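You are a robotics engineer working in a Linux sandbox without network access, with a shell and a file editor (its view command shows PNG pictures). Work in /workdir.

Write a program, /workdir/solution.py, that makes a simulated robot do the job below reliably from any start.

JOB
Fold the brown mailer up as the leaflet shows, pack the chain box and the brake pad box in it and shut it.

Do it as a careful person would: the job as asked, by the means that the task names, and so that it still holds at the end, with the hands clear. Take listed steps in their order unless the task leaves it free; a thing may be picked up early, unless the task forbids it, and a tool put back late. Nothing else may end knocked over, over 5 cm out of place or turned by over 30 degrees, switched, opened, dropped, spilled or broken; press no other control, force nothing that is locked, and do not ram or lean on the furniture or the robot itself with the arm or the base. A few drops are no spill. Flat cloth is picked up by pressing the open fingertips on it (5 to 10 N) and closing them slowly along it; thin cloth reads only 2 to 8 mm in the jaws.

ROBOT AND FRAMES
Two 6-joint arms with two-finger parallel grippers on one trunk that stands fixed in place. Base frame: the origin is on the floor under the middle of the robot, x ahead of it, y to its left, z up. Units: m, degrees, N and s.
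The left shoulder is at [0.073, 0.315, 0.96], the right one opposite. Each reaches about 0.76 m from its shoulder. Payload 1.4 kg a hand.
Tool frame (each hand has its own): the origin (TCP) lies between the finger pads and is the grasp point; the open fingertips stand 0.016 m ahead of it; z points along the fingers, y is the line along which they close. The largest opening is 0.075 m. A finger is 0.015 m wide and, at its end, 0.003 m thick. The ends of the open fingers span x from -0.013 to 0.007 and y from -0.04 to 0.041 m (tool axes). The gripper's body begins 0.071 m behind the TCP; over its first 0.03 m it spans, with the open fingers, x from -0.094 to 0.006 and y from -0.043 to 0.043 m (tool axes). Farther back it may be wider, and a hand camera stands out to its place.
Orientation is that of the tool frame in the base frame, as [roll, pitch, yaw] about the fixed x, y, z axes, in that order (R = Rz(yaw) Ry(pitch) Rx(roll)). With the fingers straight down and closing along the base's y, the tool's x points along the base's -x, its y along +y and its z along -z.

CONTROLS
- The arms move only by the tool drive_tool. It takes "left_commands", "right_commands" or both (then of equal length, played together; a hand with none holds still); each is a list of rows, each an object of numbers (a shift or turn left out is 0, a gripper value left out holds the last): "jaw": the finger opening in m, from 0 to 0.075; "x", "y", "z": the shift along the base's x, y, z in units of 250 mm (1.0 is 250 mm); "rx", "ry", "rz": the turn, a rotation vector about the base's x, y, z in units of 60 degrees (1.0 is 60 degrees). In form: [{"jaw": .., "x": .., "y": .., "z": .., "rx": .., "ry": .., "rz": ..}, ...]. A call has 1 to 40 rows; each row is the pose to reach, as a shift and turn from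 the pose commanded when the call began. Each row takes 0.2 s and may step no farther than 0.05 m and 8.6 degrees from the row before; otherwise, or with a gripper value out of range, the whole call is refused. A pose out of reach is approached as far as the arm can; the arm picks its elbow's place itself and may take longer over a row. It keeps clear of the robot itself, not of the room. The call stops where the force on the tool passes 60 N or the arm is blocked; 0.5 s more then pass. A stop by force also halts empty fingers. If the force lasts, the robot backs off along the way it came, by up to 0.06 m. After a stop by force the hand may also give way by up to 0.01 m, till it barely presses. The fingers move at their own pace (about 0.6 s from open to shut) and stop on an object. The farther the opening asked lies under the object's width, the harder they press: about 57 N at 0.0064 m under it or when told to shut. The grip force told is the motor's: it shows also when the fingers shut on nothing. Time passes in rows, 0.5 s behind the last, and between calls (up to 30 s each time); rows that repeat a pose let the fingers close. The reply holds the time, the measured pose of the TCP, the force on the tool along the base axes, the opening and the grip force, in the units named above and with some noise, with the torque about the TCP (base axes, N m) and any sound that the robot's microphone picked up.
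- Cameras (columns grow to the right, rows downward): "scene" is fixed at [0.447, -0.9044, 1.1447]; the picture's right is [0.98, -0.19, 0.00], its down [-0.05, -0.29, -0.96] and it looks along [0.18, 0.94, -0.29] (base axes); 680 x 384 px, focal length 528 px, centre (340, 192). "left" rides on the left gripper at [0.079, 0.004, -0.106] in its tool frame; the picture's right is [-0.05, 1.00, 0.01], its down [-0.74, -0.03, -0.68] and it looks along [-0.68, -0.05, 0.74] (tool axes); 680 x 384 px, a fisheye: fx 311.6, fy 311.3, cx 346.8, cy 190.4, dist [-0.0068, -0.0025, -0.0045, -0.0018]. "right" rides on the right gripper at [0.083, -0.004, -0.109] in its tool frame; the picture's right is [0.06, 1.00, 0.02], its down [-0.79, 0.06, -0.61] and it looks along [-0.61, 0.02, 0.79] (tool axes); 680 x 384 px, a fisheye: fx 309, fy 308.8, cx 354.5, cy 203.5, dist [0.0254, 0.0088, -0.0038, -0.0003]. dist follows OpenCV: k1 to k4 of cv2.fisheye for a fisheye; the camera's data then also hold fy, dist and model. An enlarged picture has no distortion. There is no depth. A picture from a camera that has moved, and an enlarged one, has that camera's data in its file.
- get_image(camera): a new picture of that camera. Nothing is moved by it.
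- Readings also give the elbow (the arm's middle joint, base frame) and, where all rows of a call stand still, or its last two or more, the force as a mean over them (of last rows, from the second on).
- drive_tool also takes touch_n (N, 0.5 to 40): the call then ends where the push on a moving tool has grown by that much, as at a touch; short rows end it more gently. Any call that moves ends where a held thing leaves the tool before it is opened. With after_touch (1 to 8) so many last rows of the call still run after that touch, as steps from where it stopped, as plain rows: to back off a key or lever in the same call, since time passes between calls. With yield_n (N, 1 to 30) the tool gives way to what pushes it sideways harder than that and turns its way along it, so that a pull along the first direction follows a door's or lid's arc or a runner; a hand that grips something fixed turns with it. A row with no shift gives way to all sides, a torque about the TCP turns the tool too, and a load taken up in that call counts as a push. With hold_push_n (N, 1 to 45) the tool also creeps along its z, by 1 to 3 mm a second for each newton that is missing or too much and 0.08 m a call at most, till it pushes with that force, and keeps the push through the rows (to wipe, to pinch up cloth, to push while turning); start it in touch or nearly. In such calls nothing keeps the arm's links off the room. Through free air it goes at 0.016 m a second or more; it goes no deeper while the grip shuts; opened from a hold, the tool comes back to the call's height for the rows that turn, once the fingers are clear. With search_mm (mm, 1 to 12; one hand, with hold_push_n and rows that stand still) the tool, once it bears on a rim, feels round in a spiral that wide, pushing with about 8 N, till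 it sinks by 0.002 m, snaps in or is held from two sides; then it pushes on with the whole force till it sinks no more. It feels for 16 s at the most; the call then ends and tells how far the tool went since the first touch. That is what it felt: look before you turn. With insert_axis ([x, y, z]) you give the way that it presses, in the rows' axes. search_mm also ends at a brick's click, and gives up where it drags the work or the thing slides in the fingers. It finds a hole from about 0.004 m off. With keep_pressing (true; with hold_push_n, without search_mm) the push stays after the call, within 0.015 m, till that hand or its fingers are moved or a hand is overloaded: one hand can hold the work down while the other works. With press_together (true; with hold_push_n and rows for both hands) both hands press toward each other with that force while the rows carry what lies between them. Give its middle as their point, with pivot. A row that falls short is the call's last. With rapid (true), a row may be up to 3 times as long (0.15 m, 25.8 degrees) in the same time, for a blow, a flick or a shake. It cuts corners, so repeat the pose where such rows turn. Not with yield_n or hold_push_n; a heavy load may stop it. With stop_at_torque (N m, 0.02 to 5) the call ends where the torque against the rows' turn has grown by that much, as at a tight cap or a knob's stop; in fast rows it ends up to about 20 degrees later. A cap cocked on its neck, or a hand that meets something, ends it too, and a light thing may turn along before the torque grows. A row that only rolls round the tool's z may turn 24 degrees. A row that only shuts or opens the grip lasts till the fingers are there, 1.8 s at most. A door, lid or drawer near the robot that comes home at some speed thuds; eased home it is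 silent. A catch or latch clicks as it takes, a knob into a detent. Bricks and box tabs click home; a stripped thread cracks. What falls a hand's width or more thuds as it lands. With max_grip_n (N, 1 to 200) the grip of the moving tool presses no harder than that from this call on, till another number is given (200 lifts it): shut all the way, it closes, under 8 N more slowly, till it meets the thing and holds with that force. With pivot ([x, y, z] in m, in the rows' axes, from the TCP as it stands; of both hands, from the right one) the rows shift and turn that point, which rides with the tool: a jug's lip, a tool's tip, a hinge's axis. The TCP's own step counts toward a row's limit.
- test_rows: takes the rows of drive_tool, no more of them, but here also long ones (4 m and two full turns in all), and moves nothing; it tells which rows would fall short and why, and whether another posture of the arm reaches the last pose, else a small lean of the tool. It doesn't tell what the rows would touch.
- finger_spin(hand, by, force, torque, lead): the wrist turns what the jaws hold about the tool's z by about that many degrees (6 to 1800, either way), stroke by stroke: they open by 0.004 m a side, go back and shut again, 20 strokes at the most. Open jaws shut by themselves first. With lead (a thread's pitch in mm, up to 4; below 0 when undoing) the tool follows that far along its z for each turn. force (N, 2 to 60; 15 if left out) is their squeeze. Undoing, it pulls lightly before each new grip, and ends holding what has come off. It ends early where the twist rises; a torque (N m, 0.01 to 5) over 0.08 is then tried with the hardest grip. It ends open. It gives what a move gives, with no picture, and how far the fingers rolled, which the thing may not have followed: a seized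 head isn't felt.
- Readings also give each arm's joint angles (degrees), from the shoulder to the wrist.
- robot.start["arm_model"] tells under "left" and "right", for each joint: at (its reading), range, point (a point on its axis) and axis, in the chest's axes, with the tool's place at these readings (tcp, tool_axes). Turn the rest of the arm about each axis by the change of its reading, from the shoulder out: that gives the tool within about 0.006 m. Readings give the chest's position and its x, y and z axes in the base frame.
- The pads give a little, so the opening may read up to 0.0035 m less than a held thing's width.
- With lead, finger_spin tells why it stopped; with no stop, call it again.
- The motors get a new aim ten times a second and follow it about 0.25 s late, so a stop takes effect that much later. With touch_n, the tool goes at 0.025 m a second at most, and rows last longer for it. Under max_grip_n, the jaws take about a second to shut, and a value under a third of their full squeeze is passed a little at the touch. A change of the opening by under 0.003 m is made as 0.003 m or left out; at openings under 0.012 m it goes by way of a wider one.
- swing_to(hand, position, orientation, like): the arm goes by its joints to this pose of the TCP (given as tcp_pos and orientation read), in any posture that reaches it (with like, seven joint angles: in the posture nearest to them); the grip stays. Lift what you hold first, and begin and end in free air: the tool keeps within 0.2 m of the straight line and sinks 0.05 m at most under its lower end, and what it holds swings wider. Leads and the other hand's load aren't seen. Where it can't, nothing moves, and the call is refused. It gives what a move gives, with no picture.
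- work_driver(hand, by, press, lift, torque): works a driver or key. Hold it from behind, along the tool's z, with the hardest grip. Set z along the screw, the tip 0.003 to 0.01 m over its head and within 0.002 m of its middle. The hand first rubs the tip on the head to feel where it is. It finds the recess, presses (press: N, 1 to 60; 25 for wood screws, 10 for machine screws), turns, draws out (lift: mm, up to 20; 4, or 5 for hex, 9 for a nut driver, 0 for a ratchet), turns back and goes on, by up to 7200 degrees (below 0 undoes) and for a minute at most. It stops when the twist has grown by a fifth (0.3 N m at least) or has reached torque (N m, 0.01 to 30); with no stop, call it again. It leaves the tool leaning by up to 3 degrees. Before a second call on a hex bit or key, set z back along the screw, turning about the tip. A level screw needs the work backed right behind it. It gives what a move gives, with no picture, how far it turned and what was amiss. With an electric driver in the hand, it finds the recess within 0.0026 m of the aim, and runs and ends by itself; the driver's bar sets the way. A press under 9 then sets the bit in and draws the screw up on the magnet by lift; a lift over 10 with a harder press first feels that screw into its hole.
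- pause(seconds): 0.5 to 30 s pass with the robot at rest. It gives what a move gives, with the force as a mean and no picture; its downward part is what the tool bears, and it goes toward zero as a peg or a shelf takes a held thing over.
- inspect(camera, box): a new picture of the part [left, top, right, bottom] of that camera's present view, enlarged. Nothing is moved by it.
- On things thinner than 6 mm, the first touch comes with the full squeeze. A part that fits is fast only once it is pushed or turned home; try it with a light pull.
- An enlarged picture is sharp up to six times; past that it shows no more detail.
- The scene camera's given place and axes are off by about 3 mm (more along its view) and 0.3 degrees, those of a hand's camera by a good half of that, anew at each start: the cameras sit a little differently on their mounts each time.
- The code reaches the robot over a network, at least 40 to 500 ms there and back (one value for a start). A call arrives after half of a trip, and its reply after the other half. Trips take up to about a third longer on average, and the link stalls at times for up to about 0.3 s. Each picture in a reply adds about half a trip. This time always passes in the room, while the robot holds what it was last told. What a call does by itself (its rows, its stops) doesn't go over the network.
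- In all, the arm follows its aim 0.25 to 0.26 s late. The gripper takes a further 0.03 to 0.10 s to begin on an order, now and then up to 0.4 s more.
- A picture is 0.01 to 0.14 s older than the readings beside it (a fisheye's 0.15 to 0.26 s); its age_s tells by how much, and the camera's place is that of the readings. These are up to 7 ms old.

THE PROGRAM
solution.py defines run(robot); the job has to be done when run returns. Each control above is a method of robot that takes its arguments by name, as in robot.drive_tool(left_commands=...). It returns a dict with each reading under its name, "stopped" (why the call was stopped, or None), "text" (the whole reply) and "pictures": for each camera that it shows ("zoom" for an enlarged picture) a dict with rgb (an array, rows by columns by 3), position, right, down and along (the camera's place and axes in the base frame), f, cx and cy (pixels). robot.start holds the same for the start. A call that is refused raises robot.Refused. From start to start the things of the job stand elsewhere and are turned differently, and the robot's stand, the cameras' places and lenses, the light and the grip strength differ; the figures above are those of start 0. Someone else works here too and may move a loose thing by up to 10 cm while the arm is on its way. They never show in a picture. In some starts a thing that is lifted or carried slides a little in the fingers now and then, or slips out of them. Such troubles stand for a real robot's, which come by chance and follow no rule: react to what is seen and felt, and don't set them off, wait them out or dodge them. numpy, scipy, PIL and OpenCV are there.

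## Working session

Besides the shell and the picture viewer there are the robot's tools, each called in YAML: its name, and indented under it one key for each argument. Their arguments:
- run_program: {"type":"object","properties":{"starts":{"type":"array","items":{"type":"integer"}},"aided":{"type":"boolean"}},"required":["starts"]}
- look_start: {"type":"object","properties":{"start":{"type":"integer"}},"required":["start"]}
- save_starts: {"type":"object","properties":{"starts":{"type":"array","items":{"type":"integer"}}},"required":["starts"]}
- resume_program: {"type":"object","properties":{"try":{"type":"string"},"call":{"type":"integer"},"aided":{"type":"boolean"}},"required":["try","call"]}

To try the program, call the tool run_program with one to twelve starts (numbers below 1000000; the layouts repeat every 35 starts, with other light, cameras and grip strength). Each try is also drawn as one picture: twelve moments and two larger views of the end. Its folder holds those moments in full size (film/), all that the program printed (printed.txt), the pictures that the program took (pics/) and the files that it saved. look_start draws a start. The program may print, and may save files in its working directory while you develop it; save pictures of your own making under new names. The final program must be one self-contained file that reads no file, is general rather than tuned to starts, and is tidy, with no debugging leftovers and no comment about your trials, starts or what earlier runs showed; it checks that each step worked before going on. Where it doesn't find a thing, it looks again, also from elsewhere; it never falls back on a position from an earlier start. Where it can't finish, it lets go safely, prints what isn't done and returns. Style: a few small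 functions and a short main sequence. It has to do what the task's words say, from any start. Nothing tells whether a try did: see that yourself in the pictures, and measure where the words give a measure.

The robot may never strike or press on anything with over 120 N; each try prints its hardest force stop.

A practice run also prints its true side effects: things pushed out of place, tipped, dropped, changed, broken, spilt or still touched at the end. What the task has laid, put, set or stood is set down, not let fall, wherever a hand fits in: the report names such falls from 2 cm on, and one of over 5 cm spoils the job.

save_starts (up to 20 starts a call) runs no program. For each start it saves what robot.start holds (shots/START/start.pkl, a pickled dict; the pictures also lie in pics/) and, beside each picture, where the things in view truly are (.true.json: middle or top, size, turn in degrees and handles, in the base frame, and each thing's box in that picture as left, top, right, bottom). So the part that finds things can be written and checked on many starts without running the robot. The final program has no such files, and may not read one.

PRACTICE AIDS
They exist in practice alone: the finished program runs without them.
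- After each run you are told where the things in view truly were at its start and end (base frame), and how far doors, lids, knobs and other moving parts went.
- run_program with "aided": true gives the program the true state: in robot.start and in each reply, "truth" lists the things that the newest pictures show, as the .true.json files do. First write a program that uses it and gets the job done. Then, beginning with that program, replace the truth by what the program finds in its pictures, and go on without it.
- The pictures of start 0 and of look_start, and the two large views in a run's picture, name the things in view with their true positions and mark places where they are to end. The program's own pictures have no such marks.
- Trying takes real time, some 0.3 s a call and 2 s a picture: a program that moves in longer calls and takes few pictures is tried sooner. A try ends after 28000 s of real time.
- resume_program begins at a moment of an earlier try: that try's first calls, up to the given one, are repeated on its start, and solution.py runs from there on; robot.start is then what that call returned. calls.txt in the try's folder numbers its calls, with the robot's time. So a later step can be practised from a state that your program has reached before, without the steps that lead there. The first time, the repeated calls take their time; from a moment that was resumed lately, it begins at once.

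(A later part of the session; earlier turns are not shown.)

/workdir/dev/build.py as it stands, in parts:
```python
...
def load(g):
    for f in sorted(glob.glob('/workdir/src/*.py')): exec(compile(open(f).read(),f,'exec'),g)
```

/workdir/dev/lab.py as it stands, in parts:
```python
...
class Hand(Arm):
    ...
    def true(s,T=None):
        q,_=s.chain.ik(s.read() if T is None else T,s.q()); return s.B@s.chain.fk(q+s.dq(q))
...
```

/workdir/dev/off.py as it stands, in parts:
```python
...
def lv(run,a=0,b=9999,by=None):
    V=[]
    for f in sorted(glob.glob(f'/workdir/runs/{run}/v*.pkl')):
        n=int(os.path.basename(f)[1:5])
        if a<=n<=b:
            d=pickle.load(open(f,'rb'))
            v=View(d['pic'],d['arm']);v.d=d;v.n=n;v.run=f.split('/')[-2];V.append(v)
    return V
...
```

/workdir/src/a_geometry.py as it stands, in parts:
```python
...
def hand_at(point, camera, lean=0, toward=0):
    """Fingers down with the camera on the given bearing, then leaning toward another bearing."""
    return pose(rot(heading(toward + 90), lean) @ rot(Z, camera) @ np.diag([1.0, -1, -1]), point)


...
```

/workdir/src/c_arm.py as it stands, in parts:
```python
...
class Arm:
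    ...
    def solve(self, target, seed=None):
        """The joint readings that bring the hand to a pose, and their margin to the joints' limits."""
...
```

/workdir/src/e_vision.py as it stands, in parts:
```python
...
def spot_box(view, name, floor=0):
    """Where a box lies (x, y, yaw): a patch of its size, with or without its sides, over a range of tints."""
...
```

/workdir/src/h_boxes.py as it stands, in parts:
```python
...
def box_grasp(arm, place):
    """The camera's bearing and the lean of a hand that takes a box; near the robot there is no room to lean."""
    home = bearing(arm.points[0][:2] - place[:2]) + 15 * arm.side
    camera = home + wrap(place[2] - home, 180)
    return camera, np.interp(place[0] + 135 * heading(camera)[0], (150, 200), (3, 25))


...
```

```bash
cd /workdir; cat dev/off.py dev/chk.py dev/dry.py; ls runs | tail -15; cat runs/105_start94/log.txt | tail -30; cat src/b_mailer.py
```

```text
import sys,pickle,time,glob,os;sys.path.insert(0,'/workdir/dev');import build;build.load(globals())
np.set_printoptions(precision=2,suppress=True,linewidth=220)
def load_views(run,arms=None,pat='v*'):
    st=int(run.split('start')[1])
    if arms is None:
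        s=pickle.load(open(f'/workdir/shots/{st%35}/start.pkl','rb'));arms={k:Arm(s,k) for k in (LEFT,RIGHT)}
    V=[]
    for f in sorted(glob.glob(f'/workdir/runs/{run}/{pat}.pkl')):
        d=pickle.load(open(f,'rb'));a=arms[d['side']];p=d['pic'];a.joints=d['hands'][d['side']][2]
        a.reading=d.get('reading',from_axes([p['right'],p['down'],p['along']],p['position'])@inv(a.mount))
        v=View(p,a);v.d=d;v.n=int(os.path.basename(f)[1:5]);V.append(v)
    return arms,V
def sheet(ims,c=2,k=1,f='/tmp/s.png'):
    ims=[np.ascontiguousarray(i).astype('uint8') for i in ims]
    while len(ims)%c: ims.append(ims[0]*0)
    im=np.vstack([np.hstack(ims[i:i+c]) for i in range(0,len(ims),c)])[...,::-1]
    cv2.imwrite(f,cv2.resize(im,None,fx=k,fy=k,interpolation=cv2.INTER_AREA))
def dots(im,u,col=(255,0,0),r=1):
    im=np.ascontiguousarray(im).copy()
    for p in u:
        if abs(p).max()<3000: cv2.circle(im,tuple(np.round(p).astype(int).tolist()),r,col,-1)
    return im
import json
def truth(s):
    T={}
    for f in glob.glob(f'/workdir/shots/{s}/pics/*.true.json'):
        d=json.load(open(f))
        for t in (d if isinstance(d,list) else d.get('things',d)): T[t['name']]=t
    return T
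def lv(run,a=0,b=9999,by=None):
    V=[]
    for f in sorted(glob.glob(f'/workdir/runs/{run}/v*.pkl')):
        n=int(os.path.basename(f)[1:5])
        if a<=n<=b:
            d=pickle.load(open(f,'rb'))
            v=View(d['pic'],d['arm']);v.d=d;v.n=n;v.run=f.split('/')[-2];V.append(v)
    return V
def tplace(v,name='brown mailer'):
    t=v.d['truth'].get(name)
    if t: T=v.d['G']@lying(*1000*np.array(t['centre'][:2]),t['yaw']);return np.r_[T[:2,3],bearing(T[:,0])]
def label(im,t): im=np.ascontiguousarray(im).astype('uint8');cv2.putText(im,str(t),(5,22),0,.7,(255,255,0),2);return im
def overlay(v,*ms):
    im=np.ascontiguousarray(255*(v.picture['rgb']/255)**.7).astype('uint8')
    for m,c in zip(ms,[(255,0,0),(0,0,255)]):
        P=m.seams()[:,0];im=dots(im,v.pixels(carry(m.frame,P[in_sight(m,v.camera[:3,3],P)])),c)
    return im
SH=lambda n:''.join(w[0] for w in n.split())
def tmailer(v):
    m=v.d['m'];p=tplace(v);A={n:v.d['truth'].get('brown mailer '+n,{}).get('now',v.d['old'].get(SH(n),0)) for n in PANELS};A[FLOOR]=v.d['old'].get('tilt',0)
    return Mailer(p if p is not None else v.d['old']['M'],m.mat,A)
from off import *
np.set_printoptions(precision=0)
SHORT=lambda n:''.join(w[0] for w in n.split()) if n!='floor' else 'fl'
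s0=pickle.load(open('/workdir/shots/0/start.pkl','rb'));ARMS={k:Arm(s0,k) for k in (LEFT,RIGHT)}
def box(P,lo,hi):
    d=np.maximum(np.stack(lo,-1)-P,P-np.stack(hi,-1));return norm(np.maximum(d,0),axis=-1)+np.minimum(d.max(-1),0)
def hand_sdf(P,jaw):
    """P in tip frame; returns dict part->distance"""
    x,y,h=P[:,0],abs(P[:,1]),-P[:,2];Q=np.c_[x,y,h];o=np.ones(len(P))
    t=np.interp(h,[0,28,66,80],[2.5,6.7,21,21]);x0=np.interp(h,[0,62,75],[-5.5,-56,-89]);x1=np.interp(h,[0,80],[5.5,11])
    D={'fing':box(Q,[x0,o*jaw/2,0*o],[x1,jaw/2+t,80*o]),'body':box(Q,[-95.5,-50,80],[5,43,115])}
    d=np.c_[np.hypot(x+45.5,y)-31,abs(h-170)-55];D['wrist']=norm(np.maximum(d,0),axis=1)+np.minimum(d.max(1),0)
    D['cam']=np.minimum(box(Q,[-20,-9,128],[85,6,140]),norm(Q-(88,0,132),axis=1)-24)
    return D
_g=np.stack(np.meshgrid(np.arange(-230,231,3.),np.arange(-120,280,3.)),-1).reshape(-1,2)
PTS={}
for n,p in PANELS.items():
    e=np.vstack([a+r*np.linspace(0,1,40)[:,None] for a,r,_ in zip(*sides_of(p[3]))]);q=np.vstack([_g[outside(p[3],_g)<0],e]);PTS[n]=np.c_[q,np.full(len(q),1.5)]
def hand_pts(jaw): return np.array([(x,y*sg,-h) for sg in(1,-1) for x,y,h in[(11,jaw/2+21,66),(-56,jaw/2+21,62),(-89,jaw/2+21,75),(-95,43,80),(5,43,80),(88,20,132),(110,0,132),(88,0,110),(-45,31,220),(-76,0,220)]])
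def check(m,side,T,ch={},jaw=0,label='',thr=10):
    q,mg=ARMS[side].solve(T);F=m.folds(ch);o=[]
    for n,P in PTS.items():
        Q=carry(inv(T)@m.frame@F[n],P);D=hand_sdf(Q,jaw);k=min(D,key=lambda k:D[k].min());d=D[k].min()-1.5
        if d<thr: o.append(f'{SHORT(n)}:{k}{d:.0f}'+(f'@{-Q[D[k].argmin(),2]:.0f}' if k=='fing' else ''))
    low=carry(T,hand_pts(jaw));pts=ARMS[side].chain(q)[1]
    print(f'{label:8s} m{mg:4.0f} q{q} low{low[:,2].min():4.0f} j4z{pts[3,2]-740:4.0f} x{low[:,0].min():4.0f}',*o)
_c=np.stack(np.meshgrid(np.arange(-100,116,5.),np.arange(-55,56,5.),-np.arange(78,230,5.)),-1).reshape(-1,3)
_D=hand_sdf(_c,0);BODY=_c[np.minimum(np.minimum(_D['body'],_D['wrist']),_D['cam'])<1]
def wound(side,T,F):
    a=ARMS[side];q=a.solve(T)[0];h,p,ax=a.chain(q);return a.true_pose(q+GIVE*(np.cross(ax,h[:3,3]-p)@F)/1000)
def gap(A,B):
    D=hand_sdf(carry(inv(A)@B,BODY),0);return min(D[k].min() for k in('body','wrist','cam'))
def cyl(P,a,b,r):
    u=(b-a)/norm(b-a);t=(P-(a+b)/2)@u;d=np.c_[norm(P-(a+b)/2-t[:,None]*u,axis=1)-r,abs(t)-norm(b-a)/2];return norm(np.maximum(d,0),axis=1)+np.minimum(d.max(1),0)
def arm_sdf(side,T,q,W,jaw):
    a=ARMS[side];h,p,ax=a.chain(q+a.slack(q,a.errors));p=carry(T@inv(h),p);c=carry(T,(-45.5,0,-182.3));u=(p[4]-c)/norm(p[4]-c)
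    D=hand_sdf(carry(inv(T),W),jaw);D['j5']=cyl(W,c+30*u,c+100*u,32);D['fore']=np.minimum(cyl(W,p[2],p[3],38),norm(W-p[3],axis=1)-45)
    return D,c+85*u
def clear(m,side,T,ch={},jaw=0,touch=(),other=None,step=3,hmin=35):
    q,mg=ARMS[side].solve(T);F=m.folds(ch);o={'lim':mg,'J3':q[2]-55}
    names=np.concatenate([[n]*len(P[::step]) for n,P in PTS.items()]);W=np.vstack([carry(m.frame@F[n],P[::step]) for n,P in PTS.items()])
    D,j5=arm_sdf(side,T,q,W,jaw);h=-carry(inv(T),W)[:,2]
    D['fing']=np.where(np.isin(names,touch)&(h<hmin),99,D['fing']+8*np.isin(names,touch))
    for k,d in D.items(): o[SHORT(names[d.argmin()])+':'+k]=d.min()-1.5
    P=carry(T,np.vstack([hand_pts(jaw),BODY[::11]]));o['mat']=min(P[:,2].min(),j5[2]-35);o['plat']=np.maximum(P[:,0]-172,P[:,2]-118).min()
    if other is not None: o['arms']=gap(T,other)-45
    return o
def show(o,thr=14): return ' '.join(f'{k}{v:.0f}' for k,v in sorted(o.items(),key=lambda e:e[1]) if v<thr)
def best(m,side,make,grid,ch={},jaw=0,touch=(),other=None,top=4,label='',**kw):
    R=[]
    for g in grid:
        T=make(*g)
        if ARMS[side].solve(T)[1]<3: continue
        o=clear(m,side,T,ch,jaw,touch,other,**kw);R.append((min(o.values()),g,o))
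    R.sort(key=lambda r:-r[0]);print(label,' | '.join(f"{g} {v:.0f} {show(o,v+3)}" for v,g,o in R[:top]))
BODY=BODY[::3]
def balls(side,T,q):
    a=ARMS[side];h,p,ax=a.chain(q+a.slack(q,a.errors));p=carry(T@inv(h),p);c=carry(T,(-45.5,0,-182.3));u=(p[4]-c)/norm(p[4]-c)
    B=[(p[3],45)]+[(p[3]+t*(p[2]-p[3]),38) for t in(.15,.3,.5)]+[(c+k*u,34) for k in(40,60,80)]+[(carry(T,(-45.5,0,-k)),32) for k in(130,160,190,205)]+[(carry(T,(x,y,-97)),20) for x in(-80,-45,-10) for y in(-28,28)]+[(carry(T,(88,0,-132)),24)]
    return np.array([b[0] for b in B]),np.array([b[1] for b in B])
def armgap(s,T,q,T2,q2):
    A,ra=balls(s,T,q);B,rb=balls(-s,T2,q2);D=norm(A[:,None]-B,axis=2)-ra[:,None]-rb;return D.min(),np.unravel_index(D.argmin(),D.shape)
def stream(f):
    with open(f,'rb') as g:
        while g.peek(1): yield pickle.load(g)
def cem(f,lo,hi,n=60,it=10,seed=0):
    r=np.random.default_rng(seed);lo,hi=np.array(lo,float),np.array(hi,float);G=r.uniform(lo,hi,(3*n,len(lo)));R=[]
    for _ in range(it):
        for g in G.round():
            o=f(*g);R.append((min(o.values()),g,o))
        R.sort(key=lambda r:-r[0]);B=np.array([x[1] for x in R[:12]]);G=r.multivariate_normal(B.mean(0),1.5*np.cov(B.T)+.5*np.eye(len(lo)),n).clip(lo,hi)
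    print(R[0][1],round(R[0][0]),show(R[0][2],R[0][0]+10))
"""python dry.py CALL : dry-run solution.py from the newest checkpoint with that call number (kinematics only)"""
import sys,os;os.chdir('/tmp');sys.path.insert(0,'/workdir/dev')
import chk,harness as h
from harness import *
if '/' in sys.argv[1]:
    r,c=sys.argv[1].split('/');k,d,H.m,hh=[e for e in stream(glob.glob(f'/workdir/runs/{r}*/ck.pkl')[0]) if e[3]['n']<=int(c)][-1]
else: f=max(glob.glob(f'/workdir/ck/*_{sys.argv[1]}_*.pkl'),key=os.path.getmtime);k,d,H.m,hh=pickle.load(open(f,'rb'))
rig=H.rig=Rig.__new__(Rig);rig.__dict__.update(d);H.n=hh['n'];H.truth={};H.extra=hh['extra']
H.t=0
rig.robot=type('R',(),dict(Refused=KeyError))
for a in rig.arms.values():
    if not hasattr(a,'push'): a.push=a.load=np.zeros(3)
if len(sys.argv)>2: H.m.place=np.array(eval(sys.argv[2]),float)
seen={};chk.ARMS.update(rig.arms)
def where():
    fr=sys._getframe(2);st=[]
    while fr:
        if fr.f_code.co_name not in('play','<module>','<lambda>','run','go','attempt','logged'): st.append(f'{fr.f_code.co_name}:{fr.f_lineno}')
        fr=fr.f_back
    return '/'.join(st[::-1][:3])
_step=Arm.step_to
def step_to(a,aim):
    _step(a,aim);a.joints=aim;a.reading=shift(*.8*a.load)@a.chain(aim)[0];a.opening=max(a.jaw,getattr(H,'held',0))
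    T=a.correction(aim)@a.order;P=carry(T,chk.BODY[::3]);o=rig.arms[-a.side]
    vals={'platform':np.maximum(P[:,0]-172,P[:,2]-118).min()-8,'mat':carry(a.goal,np.vstack([chk.hand_pts(a.jaw),chk.BODY[::3]]))[:,2].min()-6,'arms':chk.gap(T,o.correction(o.aim)@o.order)-50 if norm(T[:3,3]-o.goal[:3,3])<330 else 99,'motors':chk.armgap(a.side,a.goal,aim,o.goal,o.aim)[0]-8,
          'J3':aim[2]-60,'limit':min((aim-a.range[:,0]).min(),(a.range[:,1]-aim).min())-8}
    fr=sys._getframe(1);names=set()
    while fr: names.add(fr.f_code.co_name);fr=fr.f_back
    free=names&{'approach','withdraw','glide','rise','reach'}
    if norm(a.goal[:2,3]-H.m.place[:2])<330:
        F=H.m.folds();W=np.vstack([carry(H.m.frame@F[n],P[::5]) for n,P in chk.PTS.items()]);N=np.concatenate([[n]*len(P[::5]) for n,P in chk.PTS.items()])
        for k,d in chk.arm_sdf(a.side,a.goal,aim,W,a.opening)[0].items():
            if k=='fing':
                if not free: continue
                d=np.where(carry(inv(a.goal),W)[:,2]>-12,99,d)
            vals[chk.SHORT(N[d.argmin()])+':'+k]=d.min()-1.5-6
    for n,v in vals.items():
        if v<0: key=(where(),a.name,n);seen[key]=min(v,seen.get(key,0))
Arm.step_to=step_to
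def call(s,*a,**k): H.n+=1;s.clicks+=2*(sys._getframe(2).f_code.co_name=='seat_tabs');return dict(stopped=None,text='')
Rig.call=call
h.begin=lambda r:(rig,H.m)
for n in('tab','zoom','shot','mark','peek','sync','log'): setattr(h,n,lambda *a,**k:None)
Rig.look=lambda s,side:None
h.scan_crease=lambda m,v,n:m.angles[n];h.fit_mailer=lambda m,*a:(1,1,m);h.holds_box=h.autock=lambda *a:None;h.note=lambda *a:"trouble" in a[0] and print(*a);h.search_blank=lambda v:H.m.place;H.last=None
BOX=eval(os.environ.get('BOX','((400,380,80),(400,-350,90))'))
h.spot_box=lambda v,name,floor=0:H.m.place if floor else np.array(BOX[name!=CHAIN],float)
h.sync=h.shot=lambda *a:None
for k,v in dict(came_in={},clicks=0).items(): rig.__dict__.setdefault(k,v)
if not hasattr(H.m,'mat'): H.m.mat=np.array([(280,-300),(280,300),(780,300),(780,-300.)])
H.step=hh.get('step');H.held=8
g={};exec(compile(open('/workdir/solution.py').read(),'solution.py','exec'),g)
try: g['run'](None)
finally:
    out={}
    for (w,a,n),v in seen.items():
        if v<-float(os.environ.get("THR",3)): d=out.setdefault(w.split("/")[0]+" "+a[0],{});d[n]=min(round(v),d.get(n,0))
    for k,d in out.items(): print(k,*[f"{n}{v}" for n,v in d.items()])
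    print('calls',H.n)
102_start84
103_start78
104_start78
105_start85
105_start86
105_start87
105_start88
105_start89
105_start90
105_start91
105_start92
105_start93
105_start94
105_start95
105_start96
  #240 see[0.8 1.4 0.1] fw=85/85 bw=78/74 lfe=-9/-6 lbe=85/84 rfe=-6/-6 rw=16/17 
S8 @240 folding the left front ear
  #257 see[ 0.9  1.7 -0.1] fw=78/80 bw=78/74 lfe=88/85 lbe=85/84 rfe=-6/-6 rw=16/17 
S9 @257 folding the right back ear
  #265 see[-0.7  3.1 -0.7] fw=78/80 bw=78/74 lfe=88/85 lbe=85/84 rfe=-6/-6 rw=16/17 
  #282 see[ 0.9  0.7 -0.9] fw=78/80 bw=78/76 lfe=88/85 lbe=85/84 rfe=-6/-6 rbe=87/84 rw=16/17 
S10 @282 folding the right front ear
  #299 see[ 0.7  1.  -0.7] fw=78/81 bw=78/76 lfe=88/85 lbe=85/84 rfe=86/84 rbe=87/83 rw=16/17 
S11 @299 locking the right inner wall
  #329 see[ 0.1 -0.7 -0.1] fw=85/85 bw=84/82 lfe=88/85 lbe=85/84 rfe=86/84 rbe=87/83 rw=2/0 row=6/-0 rwt=17/21 riw=2/6 
  >>#368 heard: click, click
  #375 see[ 1.1 -0.3 -0.5] lfe=88/85 lbe=85/84 rw=2/0 
S12 @375 locking the left inner wall
  #382 see[ 0.5  1.  -0.2] lfe=88/85 lbe=85/84 rw=2/0 
  #397 see[-0.1 -0.  -0.5] lfe=88/85 lbe=85/84 low=8/6 lwt=-4/0 liw=0/1 rw=2/0 
  #414 see[-1.2  1.2 -0.7] lfe=88/85 lbe=85/84 low=16/14 lwt=-4/1 liw=2/1 rw=2/0 
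  >>#454 heard: click, click
  #461 see[-0.8  0.4 -0.9] rw=2/0 
S13 @461 pressing the side walls home
  #473 see[ 1.3 -0.6  0.2] rw=2/0 
S14 @473 packing the chain box
  trouble @483 a place is out of reach for the left hand
  #492 see[1.  0.3 0.2] rw=2/0 
  trouble @502 a place is out of reach for the left hand
  #511 see[ 0.8 -0.1  0. ] rw=2/0 
  trouble @521 a place is out of reach for the left hand
  #530 see[0.9 0.1 0. ] rw=2/0 
  trouble @540 a place is out of reach for the left hand
  #549 see[ 1.5 -0.1 -0. ] rw=2/0 
  trouble @559 a place is out of reach for the left hand
# ---------------------------------------------------------------- the mailer's cut

CARD = 3.0
FLOOR, FRONT, BACK, LID, FLAP = 'floor', 'front wall', 'back wall', 'lid', 'tuck flap'
FRONT_EAR, BACK_EAR, OUTER, RIM, INNER, WING = (
    {LEFT: 'left ' + name, RIGHT: 'right ' + name}
    for name in ('front ear', 'back ear', 'outer wall', 'wall top', 'inner wall', 'wing'))


def cut_panels():
    """Each panel of the flat blank: its parent, a point on its crease, the way out from that, its outline."""
    def mirrored(half, flip):
        return np.vstack([half, np.multiply(half[::-1], flip)])

    ear = np.array([(90, 56.8), (135.4, 56.8), (139.4, 60.5), (139.4, 98.5), (114.8, 112.7), (90, 114.4)])
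    wing = np.array([(82.3, 119.2), (91.2, 120.4), (99.9, 124.1), (108.8, 130.1), (117.8, 138.8),
                     (126.7, 149.7), (135.4, 162.9), (135.4, 194.7), (82.3, 214.1)])
    flap = [(77.3, 221.2), (77.3, 255.6), (75.5, 263.8), (71.1, 270.8), (64.1, 275.2), (55.9, 277)]
    panels = {FLOOR: (None, -54, -Y, mirrored([(93.3, -54), (93.3, 54)], (-1, 1))),
              FRONT: (FLOOR, 54, -Y, mirrored([(90, -117), (90, -54)], (-1, 1))),
              BACK: (FLOOR, 54, Y, mirrored([(90, 54), (90, 117)], (-1, 1))),
              LID: (BACK, 117, Y, mirrored([(82.3, 117), (82.3, 221.2)], (-1, 1))),
              FLAP: (LID, 221.2, Y, mirrored(flap, (-1, 1)))}
    for s in (LEFT, RIGHT):
        panels[FRONT_EAR[s]] = FRONT, 90, s * X, ear * (s, -1)
        panels[BACK_EAR[s]] = BACK, 90, s * X, ear * (s, 1)
        panels[WING[s]] = LID, 82.3, s * X, wing * (s, 1)
        panels[OUTER[s]] = FLOOR, 93.3, s * X, mirrored([(s * 93.3, 55.3), (s * 156.3, 55.3)], (1, -1))
        panels[RIM[s]] = OUTER[s], 156.3, s * X, mirrored([(s * 156.3, 51.3), (s * 163.2, 51.3)], (1, -1))
        panels[INNER[s]] = RIM[s], 163.2, s * X, mirrored([(s * 163.2, 51.3), (s * 223.4, 47.8)], (1, -1))
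    return {name: (parent, reach * out + CARD / 2 * Z, out, outline)
            for name, (parent, reach, out, outline) in panels.items()}


PANELS = cut_panels()


def sides_of(outline):
    """The start, the run and the outward normal of each side of a convex outline."""
    run = np.roll(outline, -1, 0) - outline
    normal = run[:, ::-1] * (1, -1) / norm(run, axis=1)[:, None]
    return outline, run, normal * np.sign(((outline - outline.mean(0)) * normal).sum(1))[:, None]


def outside(outline, points):
    """How far points lie outside a convex outline."""
    start, _, normal = sides_of(outline)
    return (points[..., :2] @ normal.T - (start * normal).sum(1)).max(-1)


def cut_edges(name):
    """Points along a panel's plain cut edges, with their outward normals."""
    rows = np.array([(*(start + run * part), 0, *normal, 0)
                     for start, run, normal in zip(*sides_of(PANELS[name][3]))
                     for part in np.arange(2, norm(run) - 1, 4) / norm(run)])
    points, normals = rows[:, :3], rows[:, 3:]
    x, y = abs(points[:, :2]).T
    plain = ~((x > 223) & (y > 16) & (y < 41)) & ~((x < 13) & (points[:, 1] < -116))
    for panel in PANELS.values():
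        plain &= outside(panel[3], points + 0.5 * normals) > 0
    return points[plain], normals[plain]


EDGES = {name: cut_edges(name) for name in PANELS}


class Mailer:
    """Where the mailer is thought to lie (x, y, yaw), the mat under it and how far each crease is folded."""

    def __init__(self, place, mat=None, angles=None):
        self.place, self.mat = np.array(place, float), mat
        self.angles, self.hoped, self.taken = dict(angles or dict.fromkeys(PANELS, 0.0)), {}, set()

    @property
    def frame(self):
        return lying(*self.place)

    def locked(self, name):
        return self.angles[name] == 90

    def folds(self, changes={}):
        """For each panel, the motion from the flat blank to its folded place, in the mailer's frame."""
        angles, folds = {**self.angles, **changes}, {None: np.eye(4)}
        for name, (parent, crease, out, _) in PANELS.items():
            folds[name] = folds[parent] @ about(crease, (out[1], -out[0], 0), angles[name])
        return folds

    def seams(self):
        folds = self.folds()
        return np.vstack([carry(folds[name], points) for name, points in SEAMS.items()])

    def spot(self, name, flat_point, changes={}):
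        return carry(self.folds(changes)[name], flat_point)

    def hand(self, side, point, camera, lean=0, toward=0):
        """A hand's pose in the world from one given for the mailer's right side."""
        camera, toward = 90 + side * (camera - 90), 90 + side * (toward - 90)
        return self.frame @ hand_at(np.multiply(point, (side, 1, 1)), camera, lean, toward)
```

```bash
cd /workdir; python - <<'E'
import json,glob,numpy as np
rows=[]
for d in sorted(glob.glob('shots/*'),key=lambda s:int(s.split('/')[-1])):
    T={}
    for f in glob.glob(d+'/**/*.true.json',recursive=True):
        j=json.load(open(f))
        L=j if isinstance(j,list) else j.get('things',j)
        for t in L:
            T[t['name']]=t
    o=[d]
    for n in T:
        if 'box' in n or n=='brown mailer':
            o.append(f"{n[:5]} {np.round(np.array(T[n]['centre'][:2])*1000).astype(int)} {T[n].get('yaw')}")
    print(*o)
E
```

```text
shots/0 brown [470 157] -68.0 chain [553 412] -140.0 brake [ 516 -217] 149.0
shots/1 brown [404 -23] -88.0 chain [486 253] 136.0 brake [ 362 -309] 136.0
shots/2 brown [451  57] -143.0 chain [358 427] -54.0 brake [ 396 -233] -115.0
shots/3 brown [366 126] -100.0 chain [318 404] 24.0 brake [ 391 -164] 44.0
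shots/4 brown [471   8] -140.0 chain [490 370] -120.0 brake [ 481 -361] 24.0
shots/5 brown [462  50] -74.0 chain [402 417] 90.0 brake [ 426 -320] 96.0
shots/6 brown [375 171] -54.0 chain [369 470] 4.0 brake [ 369 -261] 85.0
shots/7 brown [ 392 -135] -43.0 chain [402 237] -143.0 brake [ 435 -438] 167.0
shots/8 brown [462 122] -120.0 chain [503 391] 71.0 brake [ 515 -239] 27.0
shots/9 brown [423 -14] -59.0 chain [365 384] 170.0 brake [ 393 -225] -36.0
shots/10 brown [331  26] -104.0 chain [270 413] -180.0 brake [ 413 -234] 34.0
shots/11 brown [388   0] -80.0 chain [465 323] -77.0 brake [ 444 -307] -68.0
shots/12 brown [468 126] -135.0 chain [471 374] 92.0 brake [ 488 -305] -13.0
shots/13 brown [421  18] -94.0 chain [410 432] -71.0 brake [ 425 -266] -121.0
shots/14 brown [383 -99] -51.0 chain [360 234] 178.0 brake [ 279 -382] 62.0
shots/15 brown [436  67] -141.0 chain [467 339] 106.0 brake [ 406 -393] 154.0
shots/16 brown [433 -44] -67.0 chain [414 317] 47.0 brake [ 432 -266] -72.0
shots/17 brown [475  72] -112.0 chain [504 373] -122.0 brake [ 446 -285] -26.0
shots/18 brown [447  16] -114.0 chain [446 378] 45.0 brake [ 452 -316] 45.0
shots/19 brown [476 -62] -111.0 chain [405 353] 10.0 brake [ 496 -288] 78.0
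shots/20 brown [443 -18] -66.0 chain [326 268] -31.0 brake [ 439 -330] -1.0
shots/21 brown [421 -71] -110.0 chain [406 273] -65.0 brake [ 406 -394] -113.0
shots/22 brown [387  28] -116.0 chain [483 368] 144.0 brake [ 435 -337] -131.0
shots/23 brown [401 -46] -98.0 chain [389 282] 46.0 brake [ 507 -345] -102.0
shots/24 brown [466  10] -93.0 chain [536 380] -96.0 brake [ 469 -284] 110.0
shots/25 brown [368  95] -106.0 chain [418 427] -155.0 brake [ 377 -261] 148.0
shots/26 brown [429  42] -78.0 chain [458 330] -180.0 brake [ 490 -240] -134.0
shots/27 brown [391  82] -97.0 chain [325 372] -96.0 brake [ 395 -279] 127.0
shots/28 brown [364 -74] -96.0 chain [369 244] 86.0 brake [ 318 -436] -3.0
shots/29 brown [464  22] -128.0 chain [435 329] 64.0 brake [ 403 -327] 46.0
shots/30 brown [339 120] -49.0 chain [353 384] 65.0 brake [ 411 -309] -107.0
shots/31 brown [400  -8] -179.0 chain [373 236] -19.0 brake [ 348 -402] 125.0
shots/32 brown [482 153] -96.0 chain [465 467] 177.0 brake [ 523 -188] -57.0
shots/33 brown [460 -50] -61.0 chain [537 272] -50.0 brake [ 501 -412] 167.0
shots/34 brown [480  45] -55.0 chain [390 324] -47.0 brake [ 502 -344] -163.0
shots/41 brown [375 171] -54.0 chain [369 470] 4.0 brake [ 369 -261] 85.0
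shots/42 brown [ 392 -135] -43.0 chain [402 237] -143.0 brake [ 435 -438] 167.0
shots/43 brown [462 122] -120.0 chain [503 391] 71.0 brake [ 515 -239] 27.0
shots/44 brown [423 -14] -59.0 chain [365 384] 170.0 brake [ 393 -225] -36.0
shots/45 brown [331  26] -104.0 chain [270 413] -180.0 brake [ 413 -233] 34.0
shots/46 brown [388   0] -80.0 chain [465 323] -77.0 brake [ 444 -307] -68.0
shots/47 brown [468 126] -135.0 chain [471 374] 92.0 brake [ 488 -305] -13.0
shots/48 brown [421  18] -94.0 chain [410 432] -71.0 brake [ 425 -266] -121.0
shots/49 brown [383 -99] -51.0 chain [360 234] 178.0 brake [ 279 -382] 62.0
shots/50 brown [436  67] -141.0 chain [467 339] 106.0 brake [ 406 -393] 154.0
shots/51 brown [433 -44] -67.0 chain [414 317] 47.0 brake [ 432 -266] -72.0
shots/52 brown [475  72] -112.0 chain [504 373] -122.0 brake [ 446 -285] -26.0
shots/53 brown [447  16] -114.0 chain [446 378] 45.0 brake [ 452 -316] 45.0
shots/54 brown [476 -62] -111.0 chain [405 353] 10.0 brake [ 496 -288] 78.0
shots/55 brown [443 -18] -66.0 chain [326 268] -31.0 brake [ 439 -330] -1.0
shots/56 brown [421 -71] -110.0 chain [406 273] -65.0 brake [ 406 -394] -113.0
shots/57 brown [387  28] -116.0 chain [483 368] 144.0 brake [ 435 -337] -131.0
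shots/58 brown [401 -46] -98.0 chain [389 282] 46.0 brake [ 507 -345] -102.0
shots/59 brown [466  10] -93.0 chain [536 380] -96.0 brake [ 469 -284] 110.0
shots/60 brown [368  95] -106.0 chain [418 427] -155.0 brake [ 377 -261] 148.0
```

```bash
cd /workdir/dev; grep -n "BOX_SIZE" ../src/e_vision.py | head -3; sed -n '/^def spot_box/,/^$/p' ../src/e_vision.py; python - <<'E'
from chk import *
a=ARMS[LEFT]
print(a.range,a.points[0],a.errors)
for yaw in (-90,-75,-60,-45,0,45,60,75):
    print('yaw',yaw)
    for y in (200,300,400,500):
        o=[]
        for x in range(440,660,20):
            p=np.array([x,y,yaw],float);c,l=box_grasp(a,p)
            q,m=a.solve(hand_at((x,y,4),c,l,c));o.append(f'{m:4.0f}/{q[2]:3.0f}')
        print(y,*o)
E
grep -n "^#47[0-9]\|^#48[0-5]" ../runs/105_start94/trace.txt
```

```text
170:BOX_SIZE = {CHAIN: (125, 52, 19), PADS: (73, 48, 17)}
175:    *size, height = BOX_SIZE[name]
def spot_box(view, name, floor=0):
    """Where a box lies (x, y, yaw): a patch of its size, with or without its sides, over a range of tints."""
    *size, height = BOX_SIZE[name]
    grid, eye = level_grid(2, floor + height), view.camera[:3, 3]
    tint = view.blueness + 0.4 if name == CHAIN else view.redness - 0.4
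    tint = sample(tint * (view.rgb.max(2) > 30), view.pixels(grid))
    tint = cv2.morphologyEx(tint, cv2.MORPH_CLOSE, cv2.getStructuringElement(cv2.MORPH_ELLIPSE, (9, 9)))
    tint[(norm((grid - eye)[..., :2], axis=-1) > 420) | (grid[..., 0] < 180)] = 0
    found = []
    for level in np.arange(0.05, tint.max(), 0.02):
        for outline in patches(tint > level, grid):
            centre, span, yaw = cv2.minAreaRect(outline)
            fits = []
            for sides in (np.zeros(2), (eye[:2] - centre) * height / (eye[2] - floor)):
                top = span - abs(sides @ rot(Z, yaw)[:2, :2])
                fits.append((abs(np.sort(top)[::-1] - size).max(), *centre - sides / 2, yaw + 90 * (top[1] > top[0])))
            if min(fits)[0] < 12 and cv2.contourArea(outline) > 0.78 * np.prod(span):
                found.append(min(fits))
    alike = max(([other for other in found if norm(np.subtract(other, one)[1:3]) < 15] for one in found),
                key=len, default=[])
    return np.array(min(alike)[1:]) if len(alike) >= (3 if floor else 5) else None

[[-148.  173.]
 [ -88.  118.]
 [   2.  175.]
 [ -88.   88.]
 [   2.  178.]
 [-118.  118.]] [ 60. 300. 919.] [   0.    0.    0.    0.    0.    0.    0.    0.    0.    1.    0.    0.    0.    0.    0. -740.    0.   -1.]
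yaw -90
200   39/104   38/ 98   38/ 91   37/ 84   37/ 75   36/ 66   32/ 55   24/ 40  -96/ 35 -119/ 22 -140/ 19
300   22/102   22/ 96   23/ 89   23/ 82   23/ 74   23/ 64   24/ 53   17/ 36 -107/ 11 -124/ 21 -143/ 19
400    7/ 93    8/ 86    8/ 79    9/ 71   10/ 61   11/ 50   10/ 32 -106/ 23 -126/ 20 -144/ 19 -163/ 19
500   54/ 97   52/ 91   51/ 84   48/ 76   44/ 68   38/ 57   31/ 44   12/ 14 -114/ 23 -134/ 20 -153/ 19
yaw -75
200   55/109   55/103   54/ 97   54/ 90   52/ 83   48/ 74   44/ 65   38/ 54   30/ 38 -106/ 10 -121/ 23
300   39/108   39/102   39/ 96   39/ 89   40/ 81   40/ 73   37/ 63   32/ 52   23/ 35 -104/ 25 -125/ 21
400   23/ 99   24/ 92   25/ 86   25/ 78   26/ 70   27/ 61   25/ 49   16/ 31 -106/ 24 -126/ 21 -145/ 19
500    9/ 80   11/ 73   12/ 65   13/ 56   14/ 44    6/ 22 -110/ 22 -128/ 20 -146/ 19 -163/ 19 -180/ 19
yaw -60
200   61/114   67/108   68/102   65/ 95   61/ 88   58/ 81   53/ 72   49/ 63   43/ 51   31/ 33 -104/ 26
300   55/113   56/107   56/101   56/ 95   56/ 88   52/ 80   48/ 72   44/ 62   38/ 50   29/ 31 -106/ 25
400   39/104   40/ 98   41/ 92   42/ 86   43/ 78   42/ 70   38/ 60   32/ 48   23/ 30 -107/ 25 -127/ 21
500   25/ 87   27/ 81   28/ 74   29/ 66   30/ 57   25/ 45   15/ 24 -109/ 23 -127/ 21 -145/ 19 -162/ 19
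yaw -45
200   58/117   63/112   69/106   72/ 99   68/ 93   65/ 86   61/ 78   57/ 69   51/ 59   43/ 45   17/ 19
300   57/118   63/112   69/106   68/100   65/ 93   61/ 86   58/ 78   53/ 69   48/ 59   42/ 46   20/ 22
400   56/110   57/104   58/ 98   59/ 92   56/ 85   53/ 77   49/ 69   44/ 59   38/ 47   23/ 25 -109/ 25
500   42/ 93   43/ 88   45/ 81   45/ 74   42/ 66   38/ 57   32/ 45   23/ 25 -108/ 25 -127/ 22 -145/ 20
yaw 0
200   56/119   61/114   67/108   73/102   73/ 96   70/ 89   66/ 82   62/ 74   57/ 65   51/ 53   36/ 38
300   51/124   57/118   63/112   69/106   75/100   72/ 93   68/ 86   64/ 78   60/ 70   55/ 59   44/ 46
400   56/119   61/114   67/108   73/102   73/ 96   70/ 89   66/ 82   62/ 74   57/ 65   52/ 54   36/ 38
500   68/107   73/102   72/ 96   69/ 90   66/ 83   63/ 76   59/ 68   54/ 59   44/ 46   24/ 26 -107/ 27
yaw 45
200   56/110   57/104   58/ 98   59/ 92   56/ 85   53/ 77   49/ 69   44/ 59   38/ 47   23/ 25 -109/ 25
300   57/118   63/112   69/106   68/100   65/ 93   61/ 86   57/ 78   53/ 69   48/ 59   42/ 46   19/ 21
400   58/117   63/112   69/106   72/ 99   68/ 93   65/ 86   61/ 78   56/ 69   51/ 59   43/ 45   17/ 19
500   66/109   72/103   73/ 97   70/ 91   67/ 84   63/ 76   58/ 68   53/ 58   43/ 45   17/ 19 -111/ 26
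yaw 60
200   39/104   40/ 98   41/ 92   42/ 86   43/ 78   42/ 70   38/ 60   32/ 48   23/ 29 -107/ 25 -127/ 21
300   55/113   56/107   56/101   56/ 95   56/ 88   52/ 80   48/ 72   44/ 62   38/ 50   28/ 31 -106/ 25
400   61/114   67/108   68/102   65/ 95   61/ 88   58/ 81   53/ 72   49/ 63   43/ 51   31/ 33 -104/ 26
500   69/106   72/100   69/ 94   65/ 88   61/ 80   57/ 72   52/ 63   47/ 52   34/ 36  -99/ 36 -121/ 24
yaw 75
200   22/ 98   21/ 91   21/ 84   21/ 76   20/ 67   20/ 56   18/ 42  -94/ -1 -118/ 21 -138/ 19 -158/ 19
300    6/ 97    6/ 90    7/ 83    7/ 75    7/ 65    7/ 54    7/ 39  -97/ -9 -122/ 20 -141/ 19 -160/ 19
400   55/109   55/103   54/ 97   54/ 90   52/ 83   48/ 74   44/ 65   38/ 54   30/ 38 -106/ 16 -121/ 23
500   68/102   65/ 96   61/ 90   58/ 83   54/ 75   49/ 66   43/ 56   36/ 41  -94/  1 -116/ 24 -136/ 21
408:#470 observe/withdraw/trace R[185 -16 129] e[0 -1 -1] w0 | 
409:#471 observe/look_at/glide R[180 15 172] e[0 1 0] w75 | 
410:#472 look/look/wait | 
411:#473 look_at/look/look | 
412:#474 find_box/look_at/glide L[-395 -39 221] e[0 -2 0] w75 R[179 11 173] e[0 1 0] w75 | 
413:#475 look/look/wait | 
414:#476 look_at/look/look | 
415:#477 take_box/park/glide R[422 -160 203] e[-1 -1 3] w75 | 
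416:#478 take_box/look_at/glide L[-273 129 81] e[1 1 1] w75 | 
417:#479 look/look/wait | 
418:#480 look_at/look/look | 
419:#481 take_box/look_at/glide L[-339 135 34] e[1 4 2] w75 | 
420:#482 look/look/wait | 
421:#483 look_at/look/look | 
422:#484 attempt/logged/shot | 
423:#485 attempt/let_go/wait | 
```

```bash
cd /workdir/dev; python - <<'E'
from chk import *
for v in lv('105_start94',474,560):
    if v.d['by']=='look_at':
        p=spot_box(v,CHAIN)
        if p is not None:
            c,l=box_grasp(v.arm,p);print(v.n,p.round(1).tolist(),round(c),l,v.arm.solve(hand_at((*p[:2],4),c,l,c)))
E
```

```text
476 [537.3, 378.9, 84.1] -96 25.0 (array([ -5.7,  51.9,  77.7,  41.5, 115.1,  77.1]), np.float64(40.88648726048808))
480 [536.4, 380.8, 84.3] -96 25.0 (array([ -5.9,  51.8,  77.9,  41.4, 115.1,  77.1]), np.float64(40.94037015139827))
483 [535.8, 368.7, 84.0] -276 25.0 (array([ -12.9,   60. ,   62. ,   63.1,   66.8, -110.8]), np.float64(7.150288060582))
495 [537.3, 376.8, 84.3] -276 25.0 (array([ -13.9,   61. ,   60.1,   64.3,   67. , -111.5]), np.float64(6.491458380506543))
499 [536.1, 381.9, 84.3] -96 25.0 (array([ -6.1,  51.7,  78.1,  41.2, 115.1,  76.9]), np.float64(41.09433850317282))
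502 [535.8, 369.7, 84.3] -276 25.0 (array([ -13.1,   60. ,   62.1,   63. ,   66.8, -110.7]), np.float64(7.334250876752108))
514 [536.4, 377.8, 83.7] -96 25.0 (array([ -5.6,  51.6,  78.3,  41.1, 115.1,  76.8]), np.float64(41.237318342917035))
518 [536.6, 381.1, 84.3] -96 25.0 (array([ -6. ,  51.8,  77.9,  41.4, 115.1,  77. ]), np.float64(40.97874727326314))
521 [535.9, 371.4, 84.3] -276 25.0 (array([ -13.3,   60.2,   61.7,   63.2,   66.9, -110.9]), np.float64(7.127124405060044))
533 [536.5, 377.0, 84.1] -96 25.0 (array([ -5.4,  51.8,  78. ,  41.5, 115.1,  77.4]), np.float64(40.58639610269057))
537 [536.6, 381.5, 84.3] -96 25.0 (array([ -6. ,  51.9,  77.8,  41.4, 115.1,  77. ]), np.float64(41.02932143724365))
540 [535.8, 370.4, 84.3] -276 25.0 (array([ -13.1,   60.1,   61.9,   63.1,   66.8, -110.8]), np.float64(7.248889535469942))
552 [536.7, 377.1, 84.3] -276 25.0 (array([ -13.9,   60.9,   60.4,   64.1,   67. , -111.6]), np.float64(6.441597073520768))
556 [536.3, 382.9, 84.5] -96 25.0 (array([ -6.2,  51.8,  77.9,  41.3, 115.1,  77. ]), np.float64(41.03150477850795))
559 [535.9, 370.0, 84.3] -276 25.0 (array([ -13.1,   60.1,   62. ,   63. ,   66.8, -110.7]), np.float64(7.301806988599907))
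```

```bash
cd /workdir/dev; timeout 550 python - <<'E'
from off import *
np.set_printoptions(precision=0)
for r in sorted(glob.glob('/workdir/runs/10[25]_*')+glob.glob('/workdir/runs/09[0-9]_*')):
    fs=sorted(glob.glob(r+'/v*.pkl'))
    if len(fs)<50: continue
    last={};o=[]
    for f in fs:
        d=pickle.load(open(f,'rb'))
        if d['step']>15: break
        for n,t in d['truth'].items():
            if 'box' in n and 'centre' in t:
                p=np.r_[1000*np.array(t['centre'][:2]),t['yaw']]
                if n in last and norm((p-last[n])[:2])>15 and abs(p[1])>100: o.append(f"S{d['step']} {n[0]} {last[n]}->{p}")
                last[n]=p
    print(r.split('/')[-1],*o)
E
```

```text
096_start60 S1 b [ 377. -261.  148.]->[ 387. -341.  -90.]
096_start61 S0 c [ 458.  330. -180.]->[424. 365.  90.] S1 b [ 490. -240. -134.]->[ 442. -333.  -91.]
096_start62 S1 b [ 395. -279.  127.]->[ 342. -335.  -90.]
096_start63 S0 c [369. 244.  86.]->[346. 362.  89.]
096_start64 S0 c [435. 329.  64.]->[429. 362. -90.]
096_start65
096_start66 S0 c [373. 236. -19.]->[352. 360. -90.]
096_start67 S1 b [ 523. -188.  -57.]->[ 415. -327.   90.] S15 c [460. 465. 177.]->[435. 170.  93.]
096_start68 S0 c [537. 272. -50.]->[444. 360. -90.]
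096_start69 S0 c [390. 324. -47.]->[386. 359. -90.]
096_start70 S1 b [ 515. -218.  149.]->[ 477. -343.  -91.]
096_start72 S1 b [ 396. -233. -115.]->[ 399. -329.  -89.]
102_start73 S1 b [ 391. -164.   44.]->[ 398. -340.   89.]
102_start74 S2 c [ 490.  370. -120.]->[ 492.  447. -120.]
102_start75
102_start76 S1 b [ 369. -261.   85.]->[ 348. -339.   90.]
102_start77 S0 c [ 402.  237. -143.]->[407. 360.  90.]
102_start78 S1 b [ 515. -239.   27.]->[ 423. -334.   89.]
102_start79 S1 b [ 393. -225.  -36.]->[ 350. -342.   90.]
102_start80 S1 b [ 413. -233.   34.]->[ 345. -334.   90.]
102_start81 S0 c [465. 323. -77.]->[426. 365. -90.] S1 b [ 444. -307.  -68.]->[ 473. -399.  -69.] S1 b [ 473. -399.  -69.]->[ 358. -335.   90.]
102_start82 S1 b [ 488. -305.  -13.]->[ 452. -340.   90.]
102_start83 S1 b [ 425. -266. -121.]->[ 340. -331.  -90.]
102_start84 S0 c [360. 234. 178.]->[335. 363.  90.]
105_start85 S2 c [467. 339. 106.]->[447. 400. 107.] S15 b [ 405. -393.  154.]->[ 409. -373.  168.]
105_start86 S0 c [414. 317.  47.]->[339. 363. -88.] S1 b [ 432. -266.  -72.]->[ 341. -333.  -89.]
105_start87 S1 b [ 446. -285.  -26.]->[ 420. -336.   91.]
105_start88
105_start89 S1 b [ 496. -288.   78.]->[ 424. -336.   90.]
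105_start90 S0 c [326. 268. -31.]->[347. 360. -90.] S14 c [347. 360. -90.]->[393. 383. -88.]
105_start91 S0 c [406. 273. -65.]->[350. 364. -90.]
105_start92
105_start93 S0 c [389. 282.  46.]->[354. 359. -90.]
105_start94 S1 b [ 469. -284.  110.]->[ 390. -331.  -89.]
105_start95 S1 b [ 377. -261.  148.]->[ 385. -334.  -90.]
105_start96 S0 c [ 458.  330. -180.]->[440. 366.  90.] S1 b [ 490. -240. -134.]->[ 440. -333.  -89.]
```

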